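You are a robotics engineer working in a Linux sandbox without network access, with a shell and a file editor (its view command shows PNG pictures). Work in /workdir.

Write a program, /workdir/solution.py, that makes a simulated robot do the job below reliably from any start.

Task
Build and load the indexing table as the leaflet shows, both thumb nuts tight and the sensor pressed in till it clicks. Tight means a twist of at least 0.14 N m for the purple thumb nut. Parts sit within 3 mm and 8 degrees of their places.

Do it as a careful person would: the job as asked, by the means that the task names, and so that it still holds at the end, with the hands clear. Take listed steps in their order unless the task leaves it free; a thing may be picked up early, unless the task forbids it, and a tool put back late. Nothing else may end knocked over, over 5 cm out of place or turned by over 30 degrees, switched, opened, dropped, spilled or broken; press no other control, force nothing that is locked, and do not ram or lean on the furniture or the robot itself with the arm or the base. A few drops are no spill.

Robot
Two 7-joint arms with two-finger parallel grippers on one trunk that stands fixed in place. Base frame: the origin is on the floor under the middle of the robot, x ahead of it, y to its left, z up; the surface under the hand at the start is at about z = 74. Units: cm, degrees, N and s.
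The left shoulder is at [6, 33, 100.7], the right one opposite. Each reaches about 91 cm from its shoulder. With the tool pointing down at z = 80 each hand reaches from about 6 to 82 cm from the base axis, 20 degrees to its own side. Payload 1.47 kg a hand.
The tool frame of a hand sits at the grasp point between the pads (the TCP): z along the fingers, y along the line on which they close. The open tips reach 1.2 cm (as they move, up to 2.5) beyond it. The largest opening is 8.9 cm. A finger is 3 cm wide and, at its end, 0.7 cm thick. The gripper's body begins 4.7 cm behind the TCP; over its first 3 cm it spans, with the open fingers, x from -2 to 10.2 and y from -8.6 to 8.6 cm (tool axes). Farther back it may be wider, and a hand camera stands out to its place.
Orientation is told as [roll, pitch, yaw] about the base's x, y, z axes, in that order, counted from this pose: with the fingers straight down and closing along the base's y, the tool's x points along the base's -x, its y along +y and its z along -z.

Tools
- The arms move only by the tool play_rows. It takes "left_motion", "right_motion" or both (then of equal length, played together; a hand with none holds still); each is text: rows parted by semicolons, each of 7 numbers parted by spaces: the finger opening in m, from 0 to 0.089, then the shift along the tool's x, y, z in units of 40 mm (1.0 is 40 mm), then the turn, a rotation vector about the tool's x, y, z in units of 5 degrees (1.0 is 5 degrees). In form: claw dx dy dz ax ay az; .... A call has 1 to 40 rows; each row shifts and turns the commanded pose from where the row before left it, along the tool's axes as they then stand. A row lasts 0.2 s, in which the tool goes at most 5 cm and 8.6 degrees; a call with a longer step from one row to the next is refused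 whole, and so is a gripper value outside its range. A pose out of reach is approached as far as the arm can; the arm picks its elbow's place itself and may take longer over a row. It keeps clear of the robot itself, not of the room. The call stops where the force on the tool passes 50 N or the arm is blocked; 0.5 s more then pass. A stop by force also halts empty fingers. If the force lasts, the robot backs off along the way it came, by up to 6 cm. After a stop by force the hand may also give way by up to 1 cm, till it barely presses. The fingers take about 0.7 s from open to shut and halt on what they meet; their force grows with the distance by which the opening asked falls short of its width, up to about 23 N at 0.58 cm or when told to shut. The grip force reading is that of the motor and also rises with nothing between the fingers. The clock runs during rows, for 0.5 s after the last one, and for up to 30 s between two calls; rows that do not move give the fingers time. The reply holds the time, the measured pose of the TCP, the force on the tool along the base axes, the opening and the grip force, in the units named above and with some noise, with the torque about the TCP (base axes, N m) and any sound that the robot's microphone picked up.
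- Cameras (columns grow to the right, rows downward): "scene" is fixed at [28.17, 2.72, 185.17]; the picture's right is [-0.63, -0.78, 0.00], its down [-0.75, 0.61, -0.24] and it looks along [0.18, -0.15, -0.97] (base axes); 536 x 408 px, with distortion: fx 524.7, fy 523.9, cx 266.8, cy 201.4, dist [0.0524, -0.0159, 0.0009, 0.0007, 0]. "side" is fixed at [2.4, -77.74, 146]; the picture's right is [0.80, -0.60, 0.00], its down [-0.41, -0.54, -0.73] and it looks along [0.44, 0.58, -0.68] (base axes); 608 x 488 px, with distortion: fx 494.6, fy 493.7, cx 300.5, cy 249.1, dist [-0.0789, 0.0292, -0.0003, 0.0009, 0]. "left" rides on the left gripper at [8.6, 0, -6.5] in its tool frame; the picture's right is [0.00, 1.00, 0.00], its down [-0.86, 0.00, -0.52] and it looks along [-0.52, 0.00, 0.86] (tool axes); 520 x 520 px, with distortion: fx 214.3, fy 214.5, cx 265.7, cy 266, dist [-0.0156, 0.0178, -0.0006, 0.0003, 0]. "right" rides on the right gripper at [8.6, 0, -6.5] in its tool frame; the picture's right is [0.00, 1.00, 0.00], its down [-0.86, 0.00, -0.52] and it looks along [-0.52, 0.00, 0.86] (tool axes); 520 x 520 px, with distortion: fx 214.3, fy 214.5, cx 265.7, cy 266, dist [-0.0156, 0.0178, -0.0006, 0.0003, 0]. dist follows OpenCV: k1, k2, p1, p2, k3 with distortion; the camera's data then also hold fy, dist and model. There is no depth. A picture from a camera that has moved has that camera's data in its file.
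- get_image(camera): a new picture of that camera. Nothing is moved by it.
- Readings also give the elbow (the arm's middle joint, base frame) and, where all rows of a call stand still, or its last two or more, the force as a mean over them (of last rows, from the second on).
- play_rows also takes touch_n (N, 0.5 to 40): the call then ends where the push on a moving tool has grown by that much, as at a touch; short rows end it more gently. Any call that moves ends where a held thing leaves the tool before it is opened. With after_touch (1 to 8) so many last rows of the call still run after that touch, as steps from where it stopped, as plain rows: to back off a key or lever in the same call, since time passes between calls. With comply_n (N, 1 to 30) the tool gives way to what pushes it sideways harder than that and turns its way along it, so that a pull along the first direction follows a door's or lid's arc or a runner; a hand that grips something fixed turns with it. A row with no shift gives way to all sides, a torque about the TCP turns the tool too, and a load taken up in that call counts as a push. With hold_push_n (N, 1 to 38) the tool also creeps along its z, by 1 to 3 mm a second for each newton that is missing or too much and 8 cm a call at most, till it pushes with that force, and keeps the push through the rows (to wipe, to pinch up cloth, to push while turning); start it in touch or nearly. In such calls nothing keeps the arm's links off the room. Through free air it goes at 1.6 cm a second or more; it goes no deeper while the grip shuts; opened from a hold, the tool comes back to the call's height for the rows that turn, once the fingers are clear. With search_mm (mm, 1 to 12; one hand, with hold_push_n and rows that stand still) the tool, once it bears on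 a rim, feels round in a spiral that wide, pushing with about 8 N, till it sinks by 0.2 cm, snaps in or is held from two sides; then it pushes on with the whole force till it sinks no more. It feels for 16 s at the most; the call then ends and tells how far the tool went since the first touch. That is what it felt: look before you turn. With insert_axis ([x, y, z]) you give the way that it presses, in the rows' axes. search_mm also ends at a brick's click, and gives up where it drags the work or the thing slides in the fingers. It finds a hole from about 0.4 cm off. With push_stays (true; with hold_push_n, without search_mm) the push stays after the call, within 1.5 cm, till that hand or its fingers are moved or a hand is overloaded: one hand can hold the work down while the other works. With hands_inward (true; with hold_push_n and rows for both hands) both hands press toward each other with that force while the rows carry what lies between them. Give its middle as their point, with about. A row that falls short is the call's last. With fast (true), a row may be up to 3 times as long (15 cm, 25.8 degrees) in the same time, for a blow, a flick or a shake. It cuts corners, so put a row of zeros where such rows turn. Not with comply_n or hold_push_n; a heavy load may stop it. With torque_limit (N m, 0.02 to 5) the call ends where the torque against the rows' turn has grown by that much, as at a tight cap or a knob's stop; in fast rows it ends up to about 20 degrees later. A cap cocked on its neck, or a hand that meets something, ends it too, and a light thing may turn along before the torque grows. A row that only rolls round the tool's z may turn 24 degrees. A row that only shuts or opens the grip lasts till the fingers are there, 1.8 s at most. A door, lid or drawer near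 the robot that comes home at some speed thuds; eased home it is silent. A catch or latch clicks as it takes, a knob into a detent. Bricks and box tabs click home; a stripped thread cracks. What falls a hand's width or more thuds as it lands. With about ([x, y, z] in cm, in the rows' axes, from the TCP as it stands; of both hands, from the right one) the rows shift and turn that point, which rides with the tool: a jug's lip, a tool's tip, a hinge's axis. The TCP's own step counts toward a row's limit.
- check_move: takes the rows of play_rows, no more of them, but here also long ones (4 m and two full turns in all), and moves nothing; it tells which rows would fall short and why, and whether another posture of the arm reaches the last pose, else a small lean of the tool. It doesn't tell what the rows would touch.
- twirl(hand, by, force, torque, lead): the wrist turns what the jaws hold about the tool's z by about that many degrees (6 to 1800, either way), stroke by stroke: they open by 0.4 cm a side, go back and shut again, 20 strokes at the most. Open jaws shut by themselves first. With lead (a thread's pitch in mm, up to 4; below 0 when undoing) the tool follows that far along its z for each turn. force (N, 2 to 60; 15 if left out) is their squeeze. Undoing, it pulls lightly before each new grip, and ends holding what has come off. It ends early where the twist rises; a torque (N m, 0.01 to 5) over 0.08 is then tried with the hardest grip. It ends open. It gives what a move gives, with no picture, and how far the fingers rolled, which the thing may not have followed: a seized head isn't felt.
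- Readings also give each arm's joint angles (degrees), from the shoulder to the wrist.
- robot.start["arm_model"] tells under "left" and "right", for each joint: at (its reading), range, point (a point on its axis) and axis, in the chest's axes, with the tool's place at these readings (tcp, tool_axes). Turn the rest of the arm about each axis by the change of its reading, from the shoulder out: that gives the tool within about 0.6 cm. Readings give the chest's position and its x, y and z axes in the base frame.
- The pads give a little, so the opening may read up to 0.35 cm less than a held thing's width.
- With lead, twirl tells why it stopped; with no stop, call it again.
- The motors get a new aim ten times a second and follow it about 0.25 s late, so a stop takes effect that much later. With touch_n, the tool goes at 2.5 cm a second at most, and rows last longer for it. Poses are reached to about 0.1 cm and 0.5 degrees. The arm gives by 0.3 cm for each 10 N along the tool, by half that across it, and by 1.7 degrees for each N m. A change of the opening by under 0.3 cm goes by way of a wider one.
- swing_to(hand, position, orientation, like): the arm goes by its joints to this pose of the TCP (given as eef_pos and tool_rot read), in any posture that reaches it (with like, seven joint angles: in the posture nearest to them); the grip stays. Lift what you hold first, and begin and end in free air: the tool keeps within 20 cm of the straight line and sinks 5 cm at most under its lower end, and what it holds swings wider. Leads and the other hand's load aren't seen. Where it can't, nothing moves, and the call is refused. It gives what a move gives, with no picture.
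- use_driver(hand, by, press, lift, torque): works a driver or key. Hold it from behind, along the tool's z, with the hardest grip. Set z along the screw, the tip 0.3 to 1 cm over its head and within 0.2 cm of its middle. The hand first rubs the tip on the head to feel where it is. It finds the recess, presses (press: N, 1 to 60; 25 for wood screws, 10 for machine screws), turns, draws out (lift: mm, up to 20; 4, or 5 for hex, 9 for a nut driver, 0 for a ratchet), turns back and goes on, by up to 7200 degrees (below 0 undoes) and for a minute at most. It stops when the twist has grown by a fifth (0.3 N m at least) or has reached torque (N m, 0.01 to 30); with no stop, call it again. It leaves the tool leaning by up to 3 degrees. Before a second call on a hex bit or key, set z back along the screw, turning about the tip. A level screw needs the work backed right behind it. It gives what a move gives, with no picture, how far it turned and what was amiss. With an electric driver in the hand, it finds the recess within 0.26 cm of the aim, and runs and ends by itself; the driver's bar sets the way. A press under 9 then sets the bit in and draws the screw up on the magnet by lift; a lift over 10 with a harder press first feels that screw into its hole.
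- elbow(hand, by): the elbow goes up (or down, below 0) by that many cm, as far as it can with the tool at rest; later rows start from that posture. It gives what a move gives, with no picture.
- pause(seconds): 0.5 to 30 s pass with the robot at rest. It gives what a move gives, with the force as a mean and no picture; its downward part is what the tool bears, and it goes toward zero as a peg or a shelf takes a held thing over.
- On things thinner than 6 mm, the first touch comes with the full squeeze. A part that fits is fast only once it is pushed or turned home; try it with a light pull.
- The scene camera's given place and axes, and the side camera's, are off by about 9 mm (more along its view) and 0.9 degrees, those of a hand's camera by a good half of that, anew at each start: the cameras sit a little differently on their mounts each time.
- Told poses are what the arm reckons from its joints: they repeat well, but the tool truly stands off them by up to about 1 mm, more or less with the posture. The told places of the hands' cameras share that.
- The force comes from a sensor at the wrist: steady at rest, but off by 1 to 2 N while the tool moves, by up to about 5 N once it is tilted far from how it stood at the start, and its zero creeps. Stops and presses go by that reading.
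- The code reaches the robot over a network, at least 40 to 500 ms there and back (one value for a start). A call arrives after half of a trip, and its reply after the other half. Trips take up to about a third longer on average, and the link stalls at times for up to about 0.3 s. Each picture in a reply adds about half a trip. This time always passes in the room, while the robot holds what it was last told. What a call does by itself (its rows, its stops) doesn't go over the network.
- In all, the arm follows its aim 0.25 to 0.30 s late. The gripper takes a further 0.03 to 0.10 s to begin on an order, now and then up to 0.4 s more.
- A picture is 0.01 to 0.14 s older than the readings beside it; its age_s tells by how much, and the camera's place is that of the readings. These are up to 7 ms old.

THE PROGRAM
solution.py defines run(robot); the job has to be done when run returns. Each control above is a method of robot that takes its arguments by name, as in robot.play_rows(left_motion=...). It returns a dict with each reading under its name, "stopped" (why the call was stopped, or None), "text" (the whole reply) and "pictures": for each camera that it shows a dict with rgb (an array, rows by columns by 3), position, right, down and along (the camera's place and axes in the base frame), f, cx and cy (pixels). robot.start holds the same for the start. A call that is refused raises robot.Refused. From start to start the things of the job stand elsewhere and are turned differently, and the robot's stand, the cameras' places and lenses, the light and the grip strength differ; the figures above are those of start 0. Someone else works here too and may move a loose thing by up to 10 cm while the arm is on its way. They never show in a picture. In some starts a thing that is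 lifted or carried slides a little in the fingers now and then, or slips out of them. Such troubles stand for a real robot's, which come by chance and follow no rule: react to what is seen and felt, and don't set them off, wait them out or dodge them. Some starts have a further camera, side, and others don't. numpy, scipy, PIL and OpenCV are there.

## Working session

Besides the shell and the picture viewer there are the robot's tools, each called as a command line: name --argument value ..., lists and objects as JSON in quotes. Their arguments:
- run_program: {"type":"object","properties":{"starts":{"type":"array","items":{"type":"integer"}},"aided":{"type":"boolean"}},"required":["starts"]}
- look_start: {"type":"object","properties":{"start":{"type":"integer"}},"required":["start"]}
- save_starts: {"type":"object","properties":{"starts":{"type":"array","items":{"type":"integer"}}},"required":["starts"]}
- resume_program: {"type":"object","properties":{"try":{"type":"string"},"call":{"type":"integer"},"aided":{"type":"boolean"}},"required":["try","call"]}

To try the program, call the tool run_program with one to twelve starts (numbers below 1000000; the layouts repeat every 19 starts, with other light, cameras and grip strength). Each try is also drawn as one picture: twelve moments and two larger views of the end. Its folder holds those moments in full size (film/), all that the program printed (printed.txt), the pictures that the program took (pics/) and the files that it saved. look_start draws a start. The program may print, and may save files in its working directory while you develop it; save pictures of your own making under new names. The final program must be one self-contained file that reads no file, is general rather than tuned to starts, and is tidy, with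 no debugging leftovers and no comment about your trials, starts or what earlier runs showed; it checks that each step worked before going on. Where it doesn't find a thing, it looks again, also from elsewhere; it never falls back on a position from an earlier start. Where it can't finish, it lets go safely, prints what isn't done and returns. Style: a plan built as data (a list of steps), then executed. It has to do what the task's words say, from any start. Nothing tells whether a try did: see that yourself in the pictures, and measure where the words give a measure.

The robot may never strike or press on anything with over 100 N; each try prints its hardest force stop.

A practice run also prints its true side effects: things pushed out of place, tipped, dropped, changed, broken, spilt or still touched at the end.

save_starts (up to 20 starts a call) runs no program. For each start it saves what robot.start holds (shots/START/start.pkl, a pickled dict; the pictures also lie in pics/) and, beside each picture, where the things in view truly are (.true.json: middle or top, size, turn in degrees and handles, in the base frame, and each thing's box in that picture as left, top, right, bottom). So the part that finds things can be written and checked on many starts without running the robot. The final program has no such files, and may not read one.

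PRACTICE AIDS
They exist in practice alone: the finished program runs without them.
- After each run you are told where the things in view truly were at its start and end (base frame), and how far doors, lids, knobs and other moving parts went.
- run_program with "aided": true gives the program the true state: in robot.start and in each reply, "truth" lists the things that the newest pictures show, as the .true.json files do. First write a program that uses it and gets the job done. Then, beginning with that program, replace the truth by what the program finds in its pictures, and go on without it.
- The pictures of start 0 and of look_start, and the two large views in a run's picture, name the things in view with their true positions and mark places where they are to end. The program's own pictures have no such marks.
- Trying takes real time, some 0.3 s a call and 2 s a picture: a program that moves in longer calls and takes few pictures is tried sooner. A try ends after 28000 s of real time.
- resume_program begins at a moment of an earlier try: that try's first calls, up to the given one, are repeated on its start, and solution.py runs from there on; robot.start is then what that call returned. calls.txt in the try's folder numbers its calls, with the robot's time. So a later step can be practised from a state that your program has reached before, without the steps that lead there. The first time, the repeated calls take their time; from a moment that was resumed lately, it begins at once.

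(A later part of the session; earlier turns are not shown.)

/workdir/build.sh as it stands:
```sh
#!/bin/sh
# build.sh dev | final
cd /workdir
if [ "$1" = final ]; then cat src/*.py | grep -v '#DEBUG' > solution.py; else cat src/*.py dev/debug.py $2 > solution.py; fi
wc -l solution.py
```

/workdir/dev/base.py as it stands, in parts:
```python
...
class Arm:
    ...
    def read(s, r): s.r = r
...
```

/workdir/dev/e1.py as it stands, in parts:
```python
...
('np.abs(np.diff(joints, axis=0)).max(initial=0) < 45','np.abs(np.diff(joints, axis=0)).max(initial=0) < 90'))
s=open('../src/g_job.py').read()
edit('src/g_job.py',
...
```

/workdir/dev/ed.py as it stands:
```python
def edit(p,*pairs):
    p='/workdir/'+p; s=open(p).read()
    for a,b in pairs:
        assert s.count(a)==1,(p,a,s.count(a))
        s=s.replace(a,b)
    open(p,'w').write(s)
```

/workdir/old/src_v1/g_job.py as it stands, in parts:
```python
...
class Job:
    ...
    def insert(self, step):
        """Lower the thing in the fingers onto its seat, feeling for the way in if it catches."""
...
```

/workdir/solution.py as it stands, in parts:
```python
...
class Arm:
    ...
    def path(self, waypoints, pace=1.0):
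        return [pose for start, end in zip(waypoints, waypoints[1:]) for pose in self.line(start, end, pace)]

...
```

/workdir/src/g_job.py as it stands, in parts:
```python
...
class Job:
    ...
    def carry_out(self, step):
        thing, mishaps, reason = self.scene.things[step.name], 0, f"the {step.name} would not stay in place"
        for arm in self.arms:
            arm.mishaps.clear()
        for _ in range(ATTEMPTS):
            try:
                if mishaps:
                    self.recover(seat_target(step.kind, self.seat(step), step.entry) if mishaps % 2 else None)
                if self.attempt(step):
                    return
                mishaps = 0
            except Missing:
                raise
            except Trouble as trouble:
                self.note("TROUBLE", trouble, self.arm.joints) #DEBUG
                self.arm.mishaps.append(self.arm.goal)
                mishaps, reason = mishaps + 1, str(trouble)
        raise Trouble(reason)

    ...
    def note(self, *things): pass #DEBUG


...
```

```bash
cd /workdir; cat src/d_scene.py dev/debug.py
```

```text
# ---------------------------------------------------------------- what lies where

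LEVELS = [75.0 + 1.2 * index for index in range(9)]   # the heights at which things are searched for
WORKSPACE = (14, 100, -80, 64)
LEAST_MERIT, FAIR_MERIT, SURE_MERIT = 0.42, 0.52, 0.62


class Thing:
    """Its place is counted from its `base`, the thing that it is mounted on, or else in the base frame."""

    def __init__(self, name, kind, colour):
        self.name, self.kind, self.colour = name, kind, colour
        self.base = self.place = None
        self.lost, self.finished = True, False

    @property
    def pose(self):
        return self.place if self.base is None else self.base.pose @ self.place

    @property
    def middle(self):
        return apply(self.pose, self.kind.middle * UP)

    @property
    def body(self):
        return self.kind.prisms, self.pose

    def mount(self, base, place):
        self.base, self.place = base, shift(*place)

    def unmount(self):
        self.base, self.place = None, self.pose

    def rests_on(self, other):
        return self is other or self.base is not None and self.base.rests_on(other)

    def colour_seen(self, views, pose, scale=0.65):
        """The share of its colour in the pictures along its silhouette, drawn at this scale."""
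        loops = [silhouette(view, apply(pose, self.kind.main_corners))[1] for view in views]
        return np.median([sample(view.mask(self.colour), scale * loop + (1 - scale) * loop.mean(0)).mean()
                          for view, loop in zip(views, loops)])

    def outlines(self):
        with_stem = [by_outline(SENSOR.corners, "green grey black")] * (self.kind is SENSOR)
        return [by_outline(self.kind.main_corners, self.colour)] * self.kind.convex + with_stem


def attitudes(kind):
    """The ways in which a small thing may lie, as turns."""
    rolls, step = ((0, 90), 10) if kind is SENSOR else ((0,), 45)
    upright = [turn(z=yaw) for yaw in range(0, min(kind.period, 180), 30)]
    return upright + [turn(z=way) @ turn(y=tilt) @ turn(z=roll)
                      for tilt in kind.tilts for way in range(0, 360 if tilt < 180 else 1, step) for roll in rolls]


def levelled(pose, kind):
    """The pose stood upright on the nearest surface."""
    x, y, z = apply(pose, kind.middle * UP)
    ground = min((BENCH, MAT_TOP, PLATE_TOP), key=lambda level: abs(level + kind.middle - z))
    return shift(x, y, ground) @ turn(z=yaw_of(pose))


def marks_seen(views, pose):
    """How clearly the sensor's lens and lamp show where this pose has them."""
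    return sum(colour_share([view], apply(pose, [point]), colours)[0]
               for point, colours in SENSOR_MARKS for view in views
               if not hidden(apply(pose, [point]), view.eye, [(SENSOR.prisms, pose)])[0])


class Scene:
    def __init__(self, parts):
        self.mat, self.leaflet = Thing("mat", MAT, "teal"), Thing("leaflet", LEAFLET, "grey")
        self.plate = Thing("spindle plate", PLATE, "grey")
        self.things = {thing.name: thing for thing in [self.plate, *parts]}

    def known(self, *without):
        return [thing for thing in self.things.values() if not thing.lost and thing not in without]

    def assembly(self, without=None):
        return [thing for thing in self.things.values() if (thing is self.plate or thing.base) and thing is not without]

    def loose(self):
        return [thing for thing in self.known() if thing not in self.assembly()]

    def riders(self, thing):
        """The parts of the assembly right above a thing."""
        offsets = {other: other.middle - thing.middle for other in self.assembly(thing)}
        return [other for other, (x, y, z) in offsets.items() if math.hypot(x, y) < 1 and z > 0]

    def skew(self, wheel):
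        return wrap(yaw_of(inverse(self.plate.pose) @ wheel.pose), wheel.kind.period)

    def obstacles(self, *without):
        return [thing.body for thing in [self.mat, self.leaflet, *self.known(*without)] if not thing.lost]

    def edges_of(self, thing, others=()):
        return by_edges([(thing.kind.prisms, np.eye(4))], others)

    def edges_from(self, thing, others):
        """A matcher for a part of the assembly together with all that is mounted on it."""
        return by_edges([(each.kind.prisms, inverse(thing.pose) @ each.pose) for each in self.assembly() if each.rests_on(thing)],
                        [*others, *(each.body for each in self.assembly() if not each.rests_on(thing))])

    def find_mat(self, views):
        chart, poses = Chart(views, WORKSPACE, 0.8), [shift(z=BENCH) @ turn(z=yaw) for yaw in range(-45, 46, 2)]
        scores = (chart.contrast("teal", MAT_TOP, MAT.prisms[0], pose) for pose in poses)
        for guess in islice(chart.peaks(scores, poses, 0.3), 1):
            self.mat.place, _ = fit(views, [self.edges_of(self.mat)], guess, ON_LEVEL, (8, 5, 3, 2))
            self.mat.lost = False

    def find_leaflet(self, views):
        """Its sides, which lean back, show sharply on the planes of their own heights."""
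        chart, poses = Chart(views, WORKSPACE, 0.8), [turn(z=yaw) for yaw in range(-45, 46, 3)]
        strip = Prism(rectangle(0, 6, -21, 21), 0, 1)
        scores = (chart.contrast("grey", BENCH, strip, pose) for pose in poses)
        fits = [fit(views, [self.edges_of(self.leaflet)], shift(z=BENCH) @ guess @ turn(y=-LEAFLET_SLOPE),
                    ON_LEVEL, (14, 10, 7, 5, 3)) for guess in islice(chart.peaks(scores, poses, 0.15), 8)]
        if fits and best_fit(fits)[1] > 0.25:
            self.leaflet.place, self.leaflet.lost = best_fit(fits)[0], False

    def find_fixtures(self, views):
        """Find the mat, the leaflet and, roughly, the spindle plate. Tells whether mat and plate are there."""
        self.find_mat(views)
        self.find_leaflet(views)
        guess = next(self.guesses(self.plate, Chart(views, WORKSPACE, 0.5)), None)
        self.plate.place, self.plate.lost = None if guess is None else levelled(guess, PLATE), True
        return guess is not None and not self.mat.lost

    def taken(self, point, thing):
        """Whether a point lies in the leaflet, with its printed parts, or in another thing that looks alike."""
        if not self.leaflet.lost:
            _, across, before = apply(inverse(self.leaflet.pose), point)
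            if abs(across) < 21.5 and before < 0.5:
                return True
        return any(np.linalg.norm((other.middle - point)[:2]) < min(other.kind.radius + 0.7, 5) for other in self.known(thing)
                   if COLOURS[other.colour][0] == COLOURS[thing.colour][0] and not (other in self.assembly() and not thing.kind.tilts))

    def guesses(self, thing, chart):
        kind = thing.kind
        levels = LEVELS if kind.tilts else LEVELS[1:2] if kind is PLATE else LEVELS[:3]
        yaws = [0] if kind.period == ROUND else range(0, kind.period, 60 if kind.tilts else 6)
        poses = [shift(z=z - kind.middle) @ turn(z=yaw) for z in levels for yaw in yaws]
        scores = (chart.contrast(thing.colour, z, kind.prisms[0], turn(z=yaw)) for z in levels for yaw in yaws)
        for pose in chart.peaks(scores, poses, 0.2):
            if not self.taken(apply(pose, kind.middle * UP), thing):
                yield pose

    def measure(self, thing, views, guess):
        """The pose of a thing near a guess, in whatever way it lies, and the merit of that fit from 0 to 1."""
        kind, middle = thing.kind, apply(guess, thing.kind.middle * UP)
        near = [other.body for other in self.known(thing) if kind is not PLATE
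                and np.linalg.norm(other.middle - middle) < other.kind.radius + kind.radius + 3]
        views = [view for view in views if view.shows(view.project(middle))]
        views = sorted(views, key=lambda view: np.linalg.norm(view.eye - middle))[:4]
        if len(views) < 2:
            return guess, 0.0
        outlines, edges = thing.outlines(), [self.edges_from(thing, []) if kind is PLATE else self.edges_of(thing, near)]

        def refined(pose, spread):
            pose, support = fit(views, edges, pose, spread, (3, 2, 2) if kind.tilts else (9, 6, 4, 3, 2, 2))
            outline = fit(views, outlines, pose, AT_REST, (3,))[1] if kind.tilts else support
            return pose, (support + outline) / 2 - self.doubt(thing, views, pose, near)

        starts = [guess] + [guess @ turn(z=180)] * (kind is PLATE)
        if kind.tilts:
            starts += [shift(*middle) @ attitude @ shift(z=-kind.middle) for attitude in attitudes(kind)]
        if kind is SENSOR:
            stem = np.outer(np.arange(0.5, 6.5), UP)
            starts[7:] = sorted((pose for pose in starts[7:] if BENCH < pose[2, 3] < PLATE_TOP + 2),
                                key=lambda pose: -colour_share(views, apply(pose, stem), "grey black").sum())[:30]
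        rough = sorted((fit(views, outlines, pose, FREE, (12, 7, 4, 3)) for pose in starts), key=lambda each: -each[1])
        pose, merit = best_fit(refined(pose, FREE) for pose, _ in rough[:6])
        upright = levelled(pose, kind)
        if abs(upright[2, 3] + kind.middle - apply(pose, kind.middle * UP)[2]) < 0.6:
            level = refined(fit(views, outlines, upright, ON_LEVEL, (5, 3))[0], ON_LEVEL)
            pose, merit = level if level[1] > merit - 0.06 else (pose, merit)
        return self.right_way_round(kind, views, pose), merit

    def doubt(self, thing, views, pose, near):
        """What speaks against a pose: sunk, floating, far off, inside a neighbour, its colour lacking or spilling over."""
        corners, place = apply(pose, thing.kind.corners), (inverse(self.mat.pose) @ pose)[:2, 3]
        foot = corners[:, 2].min()
        excess = [BENCH - 0.3 - foot, foot - MAT_TOP - (11 if near else 0.7), (np.abs(place) - MAT.prisms[0].high[:2]).max() - 12]
        if thing.kind.tilts:
            dark_behind = thing.colour == "black" and place[0] < MAT.prisms[0].low[0] + 6   # beyond the bench's edge
            excess += [min(buried(0.7 * corners + 0.3 * corners.mean(0), near).mean(), 0.3),
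                       0.7 - thing.colour_seen(views, pose),
                       thing.colour_seen(views, pose, 1.35) - (0.45 if dark_behind else 0.08)]
        return sum(weight * max(each, 0) for weight, each in zip((1, 0.2, 0.01, 1, 0.5, 0.9), excess))

    def right_way_round(self, kind, views, pose):
        if kind is SENSOR:
            return max((pose, pose @ turn(z=180)), key=lambda each: marks_seen(views, each))
        if kind.period != ROUND:
            return pose
        axis, middle = pose[:3, 2], apply(pose, kind.middle * UP)
        if kind.reversible:   # a thing that has toppled off the mat has its top away from it
            place = apply(inverse(self.mat.pose), middle)
            off_the_mat = self.mat.pose[:3, :3] @ unit(place - np.clip(place, MAT.prisms[0].low + 1, MAT.prisms[0].high - 1))
            axis = axis if axis @ (UP + 0.3 * off_the_mat) > 0 else -axis
        upright = shift(*middle) @ turn(z=bearing(axis))
        return upright @ turn(y=math.degrees(math.acos(np.clip(axis[2], -1, 1)))) @ shift(z=-kind.middle)

    def find(self, thing, chart):
        """Search a chart for a thing, first where it was last. Gives the merit of the find, or 0."""
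        fits = [(None, LEAST_MERIT)]
        for guess in chain([] if thing.lost else [thing.pose], islice(self.guesses(thing, chart), 6)):
            pose, merit = self.measure(thing, chart.views, guess)
            if not self.taken(apply(pose, thing.kind.middle * UP), thing):
                fits.append((pose, merit))
            if best_fit(fits)[1] > SURE_MERIT:
                break
        pose, merit = best_fit(fits)
        thing.lost = pose is None
        thing.merit = [round(float(each[1]), 2) for each in fits[1:]] #DEBUG
        if not thing.lost:
            thing.base, thing.place = None, pose
        return 0.0 if thing.lost else merit

    def review(self, chart):
        """Notice the loose things that are no longer where they were, and search the chart for all that are lost."""
        for thing in self.loose():
            views = [view for view in chart.views if self.in_sight(thing, view)]
            thing.lost = len(views) > 1 and thing.colour_seen(views, thing.pose) < 0.15
        for thing in sorted(self.things.values(), key=lambda each: -each.kind.radius):
            if thing.lost and thing is not self.plate:
                self.find(thing, chart)

    def in_sight(self, thing, view):
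        return (np.linalg.norm(view.eye - thing.middle) < 40 and view.shows(view.project(thing.middle))
                and not hidden(thing.middle[None], view.eye, [other.body for other in self.known(thing)])[0])

    def calibrate_on_plate(self, views):
        """The plate's outline leaves open which way round it lies; its label, socket and spindles tell."""
        (pose,), _ = calibrate(views, self.plate.outlines(), [self.plate.pose], (25, 16, 10, 6))
        edges = [self.edges_of(self.plate)]
        pose, _ = best_fit(fit(views, edges, guess, ON_LEVEL, (6, 4)) for guess in (pose, pose @ turn(z=180)))
        (self.plate.place,), support = calibrate(views, edges, [pose], (6, 4, 3, 2, 2))
        self.plate.lost = support < LEAST_MERIT
        self.plate.merit = support #DEBUG
        self.find_mat(views)
        self.find_leaflet(views)

    def calibrate_on_parts(self, views):
        level = [thing for thing in self.known() if tilt_of(thing.pose) < 0.1]
        poses, _ = calibrate(views, [self.edges_of(thing) for thing in level], [thing.pose for thing in level], (3, 2, 2, 2))
        for thing, pose in zip(level, poses):
            thing.place = pose


# ================= development only
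import pickle, time, sys
np.set_printoptions(precision=2, suppress=True, linewidth=200)
_LOG = open("log.txt", "w"); _T0 = time.time(); _PICS = []; _JOB = []; _SUM = []
def _note(self, *things):
    text = " ".join(str(np.round(t, 2)) if isinstance(t, (float, np.floating, np.ndarray)) else str(t) for t in things)
    _LOG.write(f"[{max(a.reply['time_s'] for a in self.arms):.0f} p{len(_PICS)}] {text}\n"); _LOG.flush()
    if things[0] == "TROUBLE": _SUM.append(f"[{self._step}: {str(things[1])[:70]}]")
Job.note = _note
def _state(job):
    return dict(things={t.name: (None if t.place is None else t.pose, t.lost, t.base and t.base.name) for t in [*job.scene.things.values(), job.scene.mat, job.scene.leaflet]},
                cams={a.name: (a.camera.correction, a.camera.gain) for a in job.arms}, held=job.held if job.move else None,
                load=job.move and job.move.thing.name, step=getattr(job, "_step", None), aim=job.arm.pose, joints=job.arm.joints)
def _wrap(cls, name, before=None, after=None):
    f = getattr(cls, name)
    def g(self, *a, **k):
        t = time.process_time()
        if before: before(self, *a)
        r = f(self, *a, **k)
        if after: after(self, r, time.process_time() - t, *a)
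        return r
    setattr(cls, name, g)
def _pic(arm, view, dt):
    _PICS.append(dict(arm=arm.name, opening=arm.opening, tag=sys._getframe(2).f_code.co_name, **_state(_JOB[0])))
    pickle.dump(_PICS, open("pics.pkl", "wb"))
def _begin(job, step):
    job._step = step.name; job.note("=====", step.name, round(time.time() - _T0))
_wrap(Job, "__init__", after=lambda job, *a: _JOB.append(job))
_wrap(Arm, "look", after=_pic)
_wrap(Job, "carry_out", before=_begin)
_wrap(Job, "survey", after=lambda job, *a: job.note("cams", job.scene.plate.merit, *[x for a in job.arms for x in (a.camera.correction[:3, 3], rotation_vector(a.camera.correction))], "leaflet lost" * job.scene.leaflet.lost))
_wrap(Scene, "find", after=lambda s, r, dt, t, c: _JOB[0].note("find", t.name, t.merit, *((t.middle, tilt_of(t.pose), yaw_of(t.pose)) if r else ("NO",)), dt))
_wrap(Job, "choose_move", after=lambda job, m, dt, s: job.note("move", m.thing.name, m.arm.name, "final" if m.final else "RELAY", m.cost, "pitch", round(180 - tilt_of(m.grasp)), "leans", round(180 - tilt_of(m.pick.tool)), round(180 - tilt_of(m.place.tool)), "gaps", m.pick.gap, m.place.gap, "lift", m.place.lift, "held", inverse(m.grasp)[:3, 3], dt))
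_run = run
def run(robot):
    try: _run(robot)
    finally: print(len(_PICS), "pictures", round(time.time() - _T0), "s", *_SUM)
```

```bash
cd /workdir; cat src/e_arm.py src/f_planning.py
```

```text
# ---------------------------------------------------------------- the arms

WIDE_OPEN = 8.89
ROW_SHIFT, ROW_TURN, ROWS_PER_CALL = 4.5, 8.3, 40
CHEST_FRONT = 11.0


class Trouble(Exception):
    """A step did not work out as it should."""


class Missing(Trouble):
    """A thing is nowhere on the bench."""


def hand_pose(position, heading, lean=0.0):
    """Fingers down, the camera's side toward `heading`; a positive lean raises the camera."""
    return shift(*position) @ turn(z=heading) @ turn(x=180) @ turn(y=lean)


class Chain:
    """An arm's kinematics."""

    def __init__(self, start, name):
        model = start["arm_model"][name]
        chest = frame(start["chest position"], np.array(start["chest axes"], float).T)
        self.readings, self.limits = np.array(model["at"]), np.array(model["range"])
        self.points = apply(chest, model["point"])
        self.axes = unit(np.array(model["axis"]) @ chest[:3, :3].T)
        self.tool = chest @ frame(model["tcp"], Rotation.from_matrix(np.array(model["tool_axes"]).T).as_matrix())
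        self.shoulder = self.points[0]

    def forward(self, joints):
        """For rows of joint angles: the tool's place and axes, and each joint's point and axis."""
        turned, moved = np.eye(3)[None], np.zeros((len(joints), 3))
        points, axes = [], []
        for point, axis, angles in zip(self.points, self.axes, (joints - self.readings).T):
            points.append(turned @ point + moved)
            turned = turned @ Rotation.from_rotvec(np.outer(angles, axis), degrees=True).as_matrix()
            axes.append(turned @ axis)
            moved = points[-1] - turned @ point
        return turned @ self.tool[:3, 3] + moved, turned @ self.tool[:3, :3], np.stack(points, 1), np.stack(axes, 1)

    def solve(self, poses):
        """For each tool pose: the joint angles with the elbow up, and by how many degrees they clear their limits."""
        poses = np.reshape(poses, (-1, 4, 4))
        places, wanted = poses[:, :3, 3], poses[:, :3, :3]
        joints = np.tile([0.0, 0, 0, 100, 0, 80, 0], (len(poses), 1))
        wrist = places - 25 * wanted[:, :, 2] - self.shoulder
        joints[:, 0] = self.axes[0, 2] * np.degrees(np.arctan2(wrist[:, 1], wrist[:, 0]))
        _, held, _, axes = self.forward(joints)
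        joints[:, 6] = (rotation_vector(wanted @ held.transpose(0, 2, 1)) * axes[:, 6]).sum(1)
        moving = [0, 1, 3, 4, 5, 6]
        for _ in range(18):
            place, held, points, axes = self.forward(joints)
            miss = np.c_[places - place, 20 * np.radians(rotation_vector(wanted @ held.transpose(0, 2, 1)))]
            rates = np.concatenate([np.cross(axes, place[:, None] - points), 20 * axes], 2)[:, moving]
            step = np.linalg.solve(rates @ rates.transpose(0, 2, 1) + np.eye(6), rates @ miss[..., None])[..., 0]
            joints[:, moving] += np.degrees(step / np.maximum(1, 3 * np.abs(step).max(1))[:, None])
        joints[:, 6] = wrap(joints[:, 6])
        room = np.minimum(joints - self.limits[:, 0], self.limits[:, 1] - joints).min(1)
        room = np.min([room, (joints[:, 3] - 25) / 2, 120 - np.abs(joints[:, 4]), joints[:, 5] + 10, 165 - np.abs(joints[:, 6]),
                       6 * self.clearance(carried(poses, HAND_CORNERS)[..., :2], points[:, 5:6, :2])], 0)
        return joints, np.where(np.linalg.norm(miss, axis=1) < 0.05, room, -90)

    def clearance(self, hands, wrists):
        """How many cm hand and wrist have to spare, seen from above, before the robot's chest and shoulders."""
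        own, other = self.shoulder[:2], self.shoulder[:2] * (1, -1)
        gaps = [np.linalg.norm(points - shoulder, axis=2).min(1) - least
                for points, shoulder, least in ((hands, own, 10.5), (hands, other, 16), (wrists, other, 23))]
        return np.min([*gaps, hands[..., 0].min(1) - CHEST_FRONT], 0)


class Arm:
    """Moves one hand and keeps its last readings, its latest `goal` and the goals that ended in `mishaps`."""

    def __init__(self, robot, name):
        self.robot, self.name = robot, name
        self.chain, self.camera = Chain(robot.start, name), Camera()
        self.side = np.sign(self.chain.shoulder[1])
        self.ready = hand_pose((45, 12 * self.side, 104), -20 * self.side)
        self.parked = hand_pose((25, 60 * self.side, 108), 55 * self.side)
        self.reply, self.heard = robot.start, ""
        self.goal, self.mishaps, self.claw = self.pose, [], min(self.opening, WIDE_OPEN)

    @property
    def pose(self):
        axes = Rotation.from_euler("xyz", self.reply[self.name + "_tool_rot"], degrees=True).as_matrix()
        return frame(self.reply[self.name + "_eef_pos"], axes) @ turn(y=180)

    @property
    def opening(self):
        return self.reply[self.name + "_gripper_width"]

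    @property
    def joints(self):
        return np.array(self.reply[self.name + "_joint angles"])

    @property
    def clicked(self):
        return "snap" in self.heard or "click" in self.heard

    def mishaps_near(self, tools):
        return sum(np.linalg.norm(carried(tools, HAND_CORNERS) - apply(goal, HAND_CORNERS), axis=2).max(1) < 8
                   for goal in self.mishaps)

    def look(self):
        picture = self.robot.get_image(camera=self.name)["pictures"][self.name]
        return View(picture, self.camera, self.opening)

    def call(self, control, **arguments):
        try:
            self.reply = control(**arguments)
        except self.robot.Refused as refusal:
            raise Trouble(f"the robot refused a move: {refusal}") from refusal
        self.heard += str(self.reply.get("heard") or "")

    def near(self, pose, distance, angle):
        miss = inverse(pose) @ self.pose
        return np.linalg.norm(miss[:3, 3]) < distance and np.linalg.norm(rotation_vector(miss)) < angle

    def play(self, poses, **options):
        """Play one row to each pose. Gives the reason why that stopped, if it did."""
        for first in range(0, len(poses), ROWS_PER_CALL):
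            path = [self.pose, *poses[first:first + ROWS_PER_CALL]]
            steps = [inverse(before) @ after for before, after in zip(path, path[1:])]
            rows = [[self.claw / 100, *step[:3, 3] / 4, *rotation_vector(step) / 5] for step in steps]
            motion = ";".join(" ".join(f"{number:.5f}" for number in row) for row in rows)
            self.call(self.robot.play_rows, **{self.name + "_motion": motion}, **options)
            stopped = self.reply["stopped"] or ""
            if "left the tool" in stopped:
                raise Trouble("a part slipped out of the fingers")
            if stopped:
                return stopped
        return ""

    def lean_and_heading(self, pose):
        """The heading is counted so that the wrist's stop never lies between two of them."""
        lean = swing_between(-UP, pose[:3, 2])
        outward = bearing(pose[:3, 3] - 25 * pose[:3, 2] - self.chain.shoulder)
        return lean, outward + wrap(bearing((turn(*-lean) @ pose)[:3, 0]) - outward)

    def line(self, start, end, pace=1.0):
        """Row poses along a straight line, easing in and out."""
        (lean0, heading0), (lean1, heading1) = self.lean_and_heading(start), self.lean_and_heading(end)
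        if np.linalg.norm(rotation_vector(inverse(start) @ end)) < 10:
            heading1 = heading0 + wrap(heading1 - heading0)
        way = end[:3, 3] - start[:3, 3]
        rows = max(np.linalg.norm(way) / ROW_SHIFT, (abs(heading1 - heading0) + np.linalg.norm(lean1 - lean0)) / ROW_TURN)
        steps = np.r_[0.5, np.ones(max(math.ceil(rows / pace - 1.1), 0)), 0.5, 0.1] if rows > 0.002 else np.ones(1)
        return [shift(*start[:3, 3] + share * way) @ turn(*lean0 + share * (lean1 - lean0))
                @ hand_pose((0, 0, 0), heading0 + share * (heading1 - heading0))
                for share in np.cumsum(steps) / steps.sum()]

    def path(self, waypoints, pace=1.0):
        return [pose for start, end in zip(waypoints, waypoints[1:]) for pose in self.line(start, end, pace)]

    def move(self, *waypoints, pace=1.0):
        """Go through free air by these poses and come to rest."""
        end = self.goal = waypoints[-1]
        stopped = self.play(self.path([self.pose, *waypoints, end], pace))
        if not stopped and not self.near(end, 0.25, 0.7):
            stopped = self.play(self.path([self.pose, end, end], pace))
        if stopped or not self.near(end, 0.5, 2):
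            raise Trouble(stopped or f"the {self.name} arm fell short of its aim")

    def feel(self, end, force, stride=0.4):
        """Shift the tool straight to a pose's place, or till it touches something. Tells whether it did."""
        start, self.goal = self.pose, end
        way = (end - start)[:3, 3]
        return bool(self.play([shift(*step) @ start for step in [*spaced(0 * way, way, stride)[1:], way, way]], touch_n=force))

    def swing(self, pose):
        """Go to a pose in free air by the joints, ending with the elbow up."""
        angles = Rotation.from_matrix((pose @ turn(y=180))[:3, :3]).as_euler("xyz", degrees=True)
        self.call(self.robot.swing_to, hand=self.name, position=pose[:3, 3].tolist(), orientation=angles.tolist(),
                  like=self.chain.solve(pose)[0][0].tolist())

    def grip(self, opening):
        self.claw = float(np.clip(opening, 0, WIDE_OPEN))
        self.play([self.pose] * 2)

    def twirl(self, by, torque, lead):
        """Screw on what lies between the jaws. Tells whether the twist rose to that torque."""
        self.call(self.robot.twirl, hand=self.name, by=by, force=20, torque=torque, lead=lead)
        self.claw = self.opening
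        return "rose" in (self.reply["stopped"] or "")


# ---------------------------------------------------------------- planning moves

SAFE_HEIGHT = 86.8   # above everything on the bench but the leaflet
FITS = np.array([(0.9, 0.6, 0), (0.6, 0.3, 0.7), (0.6, 0.15, 2), (0.35, 0.15, 3)])   # open fingers' gap, margin, cost
BODY_SKIN = np.concatenate([Box(box).skin(2.0) for box in HAND_BOXES])
WRIST_SKIN = 6 * unit(Box((-1, 1) * 3).skin(0.7))

Stop = namedtuple("Stop", "tool gap lift")   # where a hand takes or leaves a thing; it may stay higher by `lift`
Move = namedtuple("Move", "cost thing arm width grasp pick place final")
Target = namedtuple("Target", "goals may_lift rise final")


@lru_cache(None)
def finger_skin(opening, gap):
    spacings = [0.4] * 2 + [0.6] * 2 + [1.2] * 6
    return np.concatenate([Box(box).skin(spacing) for box, spacing in zip(finger_boxes(opening, gap), spacings)])


def backed_off(tools, distance):
    """The tool drawn back as nearly straight up as its pads allow."""
    moved = np.array(tools)
    moved[..., :3, 3] += distance * unit(UP - moved[..., 2:3, 1] * moved[..., :3, 1])
    return moved


def lean_costs(tools):
    ahead = np.degrees(np.arctan2(tools[:, 2, 0], -tools[:, 2, 2]))
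    aside = np.degrees(np.arcsin(np.clip(tools[:, 2, 1], -1, 1)))
    return np.where((-46 < ahead) & (ahead < 62) & (np.abs(aside) < 25), (ahead / 35) ** 2 + (aside / 12) ** 2, np.inf)


@lru_cache(None)
def holds(kind):
    """The ways to hold a kind of thing, the surest first: a cost, the width, and the tool's pose for each heading."""
    low, high = kind.band
    axis = np.outer(spaced(low, high, 0.05), UP)
    heights = np.arange(high - 1.3, low + 1, -1.5) if high - low > 4 else [(low + high) / 2]
    pitches = range(-30, 31, 15) if kind.wheel else range(-165, 181, 15)
    found = []
    for height, pitch, aside, depth in product(heights, pitches, (0, -0.5, 0.5, -1, 1), np.arange(-0.55, 1.5, 0.15)):
        tips = hand_pose((0, 0, height), 0, pitch) @ shift(aside, 0, depth)
        x, _, z = apply(inverse(tips), axis).T
        bite = min(0.05 * np.clip(np.minimum((1.6 - np.abs(x)) / 0.6, -z / 1.2), 0, 1).sum(), 2.2)
        on_flange = kind.wheel and apply(tips, [(-1.6, 0, 0), (1.6, 0, 0)])[:, 2].min() < low + 0.25
        if bite > 0.15 and z.min() > -5 and not on_flange:
            lever = abs((height - (low + high) / 2) * math.sin(math.radians(pitch)))
            cost = 0.6 / bite + 0.6 * abs(aside) + 0.3 * lever + abs(pitch) / 90
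            step = 180 if len(kind.widths) > 1 else ROUND
            found += [(cost, width, headings(90 * side, step) @ tips @ shift(z=-tip_reach(width)))
                      for side, width in enumerate(kind.widths)]
    return sorted(found, key=lambda hold: hold[0])


@lru_cache(None)
def headings(first, step):
    return np.array([turn(z=angle) for angle in range(first, first + 360, step)])


class Relief:
    """The height of whatever stands at each place."""

    CELL, CORNER, CELLS = 0.15, np.array([-5.0, -90.0]), np.array([800, 1200])

    def __init__(self, bodies):
        self.heights = np.full(self.CELLS, BENCH, np.float32)
        for prisms, pose in bodies:
            points = apply(pose, np.concatenate([prism.skin for prism in prisms]))
            np.maximum.at(self.heights, self.cells(points), np.float32(points[:, 2]))
        self.widened = {}

    def cells(self, points):
        cells = np.clip((points[..., :2] - self.CORNER) / self.CELL, 0, self.CELLS - 1).astype(int)
        return cells[..., 0], cells[..., 1]

    def grown(self, margin):
        if margin not in self.widened:
            size = 2 * round(margin / self.CELL) + 1
            self.widened[margin] = cv2.dilate(self.heights, cv2.getStructuringElement(cv2.MORPH_ELLIPSE, (size, size)))
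        return self.widened[margin]

    def headroom(self, points, margin):
        """For each row of points: how far they stay above everything within the margin."""
        return (points[..., 2] - self.grown(margin)[self.cells(points)]).min(-1)

    def body_room(self, tools):
        return self.headroom(carried(tools, BODY_SKIN), 1.2) - 0.6

    def arm_costs(self, arm, tools):
        """How awkward each tool pose is for an arm; infinite where it is out of reach."""
        joints, room = arm.chain.solve(tools)
        wrists = arm.chain.forward(joints)[2][:, 5:6]
        free = (room > 3) & (self.headroom(wrists + WRIST_SKIN, 1.2) > 0)
        return np.where(free, np.maximum(28 - room, 0) / 10 + 1.2 * arm.mishaps_near(tools), np.inf)

    def rate(self, tools, costs, width, may_lift, ceiling):
        """Add to the costs of tool poses how tightly the hand fits there. Also gives each pose's gap and lift."""
        costs, gaps, lifts = np.where(costs < ceiling, costs, np.inf), np.zeros(len(tools)), np.zeros(len(tools))
        worth = np.isfinite(costs)
        if worth.any():
            chosen = tools[worth]
            body = np.minimum(self.body_room(chosen), 0)
            on_the_way = [chosen] + [backed_off(chosen, 2)] * bool(np.abs(chosen[:, 2, 1]).max() > 0.05)
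            needed = -np.array([np.min([body] + [self.headroom(carried(each, finger_skin(width, gap)), margin) - 0.2
                                                 for each in on_the_way], 0) for gap, margin, _ in FITS])
            penalties = np.where(needed <= may_lift, FITS[:, 2:] + 1.5 * needed / max(may_lift, 0.1), np.inf)
            best = penalties.argmin(0)
            costs[worth] += penalties.min(0)
            gaps[worth], lifts[worth] = FITS[best, 0], needed[best, np.arange(len(best))]
        return np.where(costs < ceiling, costs, np.inf), gaps, lifts

    def reach(self, arm, tools, costs, rise):
        """Add to the costs of tool poses what it takes to reach them from `rise` higher up."""
        costs, worth = costs.copy(), np.isfinite(costs)
        if worth.any():
            costs[worth] += self.arm_costs(arm, np.r_[tools[worth], backed_off(tools[worth], rise)]).reshape(2, -1).max(0)
        return costs

    def free_spots(self, arms, radius):
        """A few roomy places on the mat that both arms reach."""
        heights = self.grown(0.3)[::3, ::3]
        places = self.CORNER + 3 * self.CELL * np.moveaxis(np.indices(heights.shape), 0, -1)
        room, footing = (3 * self.CELL * cv2.distanceTransform(np.uint8(free), cv2.DIST_L2, 3)
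                         for free in (heights < MAT_TOP + 0.3, np.abs(heights - MAT_TOP) < 0.3))
        stretch = np.max([np.abs(np.linalg.norm(places - arm.chain.shoulder[:2], axis=2) - 48) for arm in arms], 0)
        merit = np.minimum(room - radius, 7) + np.minimum(footing - radius, 4) - np.maximum(stretch - 12, 0) / 2
        merit[footing < radius + 1] = -np.inf
        spots = []
        while len(spots) < 3 and np.isfinite(merit.max()):
            spots.append(places[np.unravel_index(merit.argmax(), merit.shape)])
            merit[np.linalg.norm(places - spots[-1], axis=2) < 8] = -np.inf
        return spots


def seat_target(kind, seat, entry):
    """A thing's seat, in each of the turns that look alike."""
    def goals(grasp):
        lean = 180 - tilt_of(grasp)
        allowed = lean < (3 if kind is NUT else 32) and (kind is not NUT or np.linalg.norm(grasp[:2, 3]) < 0.4)
        return seat @ headings(0, kind.period), np.full(360 // kind.period, (lean / 20) ** 2 if allowed else np.inf)
    return Target(goals, 2.6 if kind is BUSH else 0.1, entry + 2, True)


def rest_target(kind, spots, tilts):
    """Free spots where a thing is let go in one of these tilts; from a small one it settles upright."""
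    def goals(grasp):
        poses, costs = [np.zeros((0, 4, 4))], []
        for (rank, spot), tilt in product(enumerate(spots), tilts):
            attitude = turn(y=tilt) @ turn(z=90 - bearing(grasp[:3, 1])) @ shift(z=-kind.height / 2)
            poses.append(shift(*spot, MAT_TOP - apply(attitude, kind.corners)[:, 2].min()) @ headings(0, 30) @ attitude)
            costs += [0.4 * rank + (wrap(tilt, 90) / 25) ** 2] * 12
        return np.concatenate(poses), np.array(costs)
    return Target(goals, 0.6 if kind.period == ROUND else 0.1, 4, False)


def cheapest_move(thing, target, relief, arms, ways, ceiling, in_hand):
    """The best way, if any costs less than the ceiling, to bring a thing to a target. The first arm is preferred."""
    best = None
    for cost, width, grasps in ways:
        tools = thing.pose @ grasps
        costs, gaps = cost + lean_costs(tools), np.zeros(len(tools))
        if costs.min() >= ceiling:
            continue
        goals, goal_costs = target.goals(grasps[0])
        least = (goal_costs + lean_costs(goals @ grasps[0])).min(initial=np.inf)
        if not in_hand:
            costs, gaps, _ = relief.rate(tools, costs, width, 0, ceiling - least)
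        for rank, arm in enumerate(arms):
            picks = costs if in_hand else relief.reach(arm, tools, costs, 4) + 0.7 * rank
            alike = thing.kind.period == ROUND or not target.final
            for pick in np.argsort(picks)[:1 if alike else None]:
                if picks[pick] + least >= ceiling:
                    break
                goals, goal_costs = target.goals(grasps[pick])
                ends = goals @ grasps[pick]
                totals, end_gaps, lifts = relief.rate(ends, picks[pick] + goal_costs + lean_costs(ends), width,
                                                      target.may_lift, ceiling)
                totals = relief.reach(arm, ends, totals, target.rise)
                end = totals.argmin()
                if totals[end] < ceiling:
                    best = Move(totals[end], thing, arm, width, grasps[pick], Stop(tools[pick], gaps[pick], 0),
                                Stop(ends[end], end_gaps[end], lifts[end]), target.final)
                    ceiling = 0.93 * best.cost
    return best


def plan_move(thing, seat, relief, arms, hold=None):
    """Bring a thing to its seat, or failing that stand it up on a free spot, or at least lay it down there."""
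    kind, best = thing.kind, None
    options = [(0, seat)] if seat else []
    settling = (0, -15, 15, -30, 30) if kind.period == ROUND else (0,)
    options.append((5, rest_target(kind, relief.free_spots(arms, kind.radius), settling)))
    if kind.tilts and tilt_of(thing.pose) > 25:
        options.append((12, rest_target(kind, relief.free_spots(arms, kind.height / 2), (-90, 90))))
    for surcharge, target in options:
        move = cheapest_move(thing, target, relief, arms, [hold] if hold else holds(kind),
                             (best.cost if best else 40) - surcharge, hold is not None)
        best = move._replace(cost=move.cost + surcharge) if move else best
    return best


def route(arm, end, relief, skin):
    """Waypoints over the top of everything to a pose at or above the end. `skin` covers the fingers and their load."""
    def raised(pose, extra):
        pose = shift(z=max(SAFE_HEIGHT + extra - apply(pose, np.r_[skin, BODY_SKIN])[:, 2].min(), 0)) @ pose
        inward = unit((arm.chain.shoulder - pose[:3, 3]) * (1, 1, 0))
        nearer = np.array([shift(*distance * inward) @ pose for distance in (0, 1.5, 3, 6, 10)])
        return nearer[np.argmax(arm.chain.solve(nearer)[1] > 1)]

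    def upright(pose, position, extra):
        return raised(hand_pose((*position[:2], pose[2, 3]), arm.lean_and_heading(pose)[1]), extra)

    for extra in (0, 2, 5, 9, 15):
        first, last = raised(arm.pose, extra), raised(end, extra)
        for vias in ([], [upright(first, first[:3, 3], extra), upright(last, last[:3, 3], extra)],
                     [shift(z=max(first[2, 3], last[2, 3]) + 2 - arm.ready[2, 3]) @ arm.ready],
                     [upright(first, arm.ready[:3, 3], extra), upright(last, arm.ready[:3, 3], extra)]):
            poses = np.array(arm.path([first, *vias, last]))
            joints, room = arm.chain.solve(poses)
            points = carried(poses, skin)
            if (room.min() > min(0, room[0] - 1) and np.abs(np.diff(joints, axis=0)).max(initial=0) < 90
                    and points[..., 2].min() > SAFE_HEIGHT - 0.3
                    and min(relief.headroom(points, 1.2).min(), relief.body_room(poses).min()) > 0.5):
                return [first, *vias, last]
    raise Trouble(f"the {arm.name} arm has no free way")


def viewpoint(arm, target, relief, bodies, earlier, distance, heading, lean):
    """A tool pose, near this heading and lean, that shows the target from another side than the earlier views."""
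    choices = lattice(np.arange(-180, 180, 30), np.unique([lean, 0, 25]), (0.05, 0.35, 0.65), (-0.45, 0, 0.45), (0, 5, 13))
    tools = np.array([hand_pose(target, heading + turned, leaned) @ shift(*-CAMERA_MOUNT[:3, 3])
                      @ shift(*(distance + farther) * np.array([ahead, aside, -1]))
                      for turned, leaned, ahead, aside, farther in choices])
    eyes = (tools @ CAMERA_MOUNT)[:, :3, 3]
    sights = unit(eyes - target)
    costs = np.abs(choices - (0, lean, 0.35, 0, 0)) @ (1 / 100, 1 / 15, 0.5, 0.5, 0.15) + relief.arm_costs(arm, tools)
    for view in earlier:
        costs += np.maximum(42 - np.degrees(np.arccos(np.clip(sights @ unit(view.eye - target), -1, 1))), 0) / 8
    fingers = carried(tools, finger_skin(WIDE_OPEN, 0))
    room = np.min([relief.body_room(tools) - 1, relief.headroom(fingers, 1.2) - 1, fingers[..., 2].min(1) - SAFE_HEIGHT], 0)
    costs = np.where(room > 0, costs + 10 * np.maximum(0.75 - sights[:, 2], 0), np.inf)
    if not np.isfinite(costs.min()):
        raise Trouble(f"the {arm.name} hand cannot look there")
    return tools[min(np.argsort(costs)[:20], key=lambda index: costs[index] + 4 * hidden(target[None], eyes[index], bodies)[0])]
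```

```bash
cd /workdir && python - <<'E'
import sys; sys.path.insert(0,'dev')
from ed import edit
edit('src/g_job.py',('''                self.note("TROUBLE", trouble, self.arm.joints) #DEBUG
''','''                self.note("TROUBLE", trouble, self.arm.joints) #DEBUG
                print(f"Mishap with the {step.name}: {trouble}.")
'''))
edit('dev/debug.py',('''    if things[0] == "TROUBLE": _SUM.append(f"[{self._step}: {str(things[1])[:70]}]")
''',''))
E
./build.sh dev; python -c "import ast;ast.parse(open('/workdir/solution.py').read())"
```

```text
1816 solution.py
```

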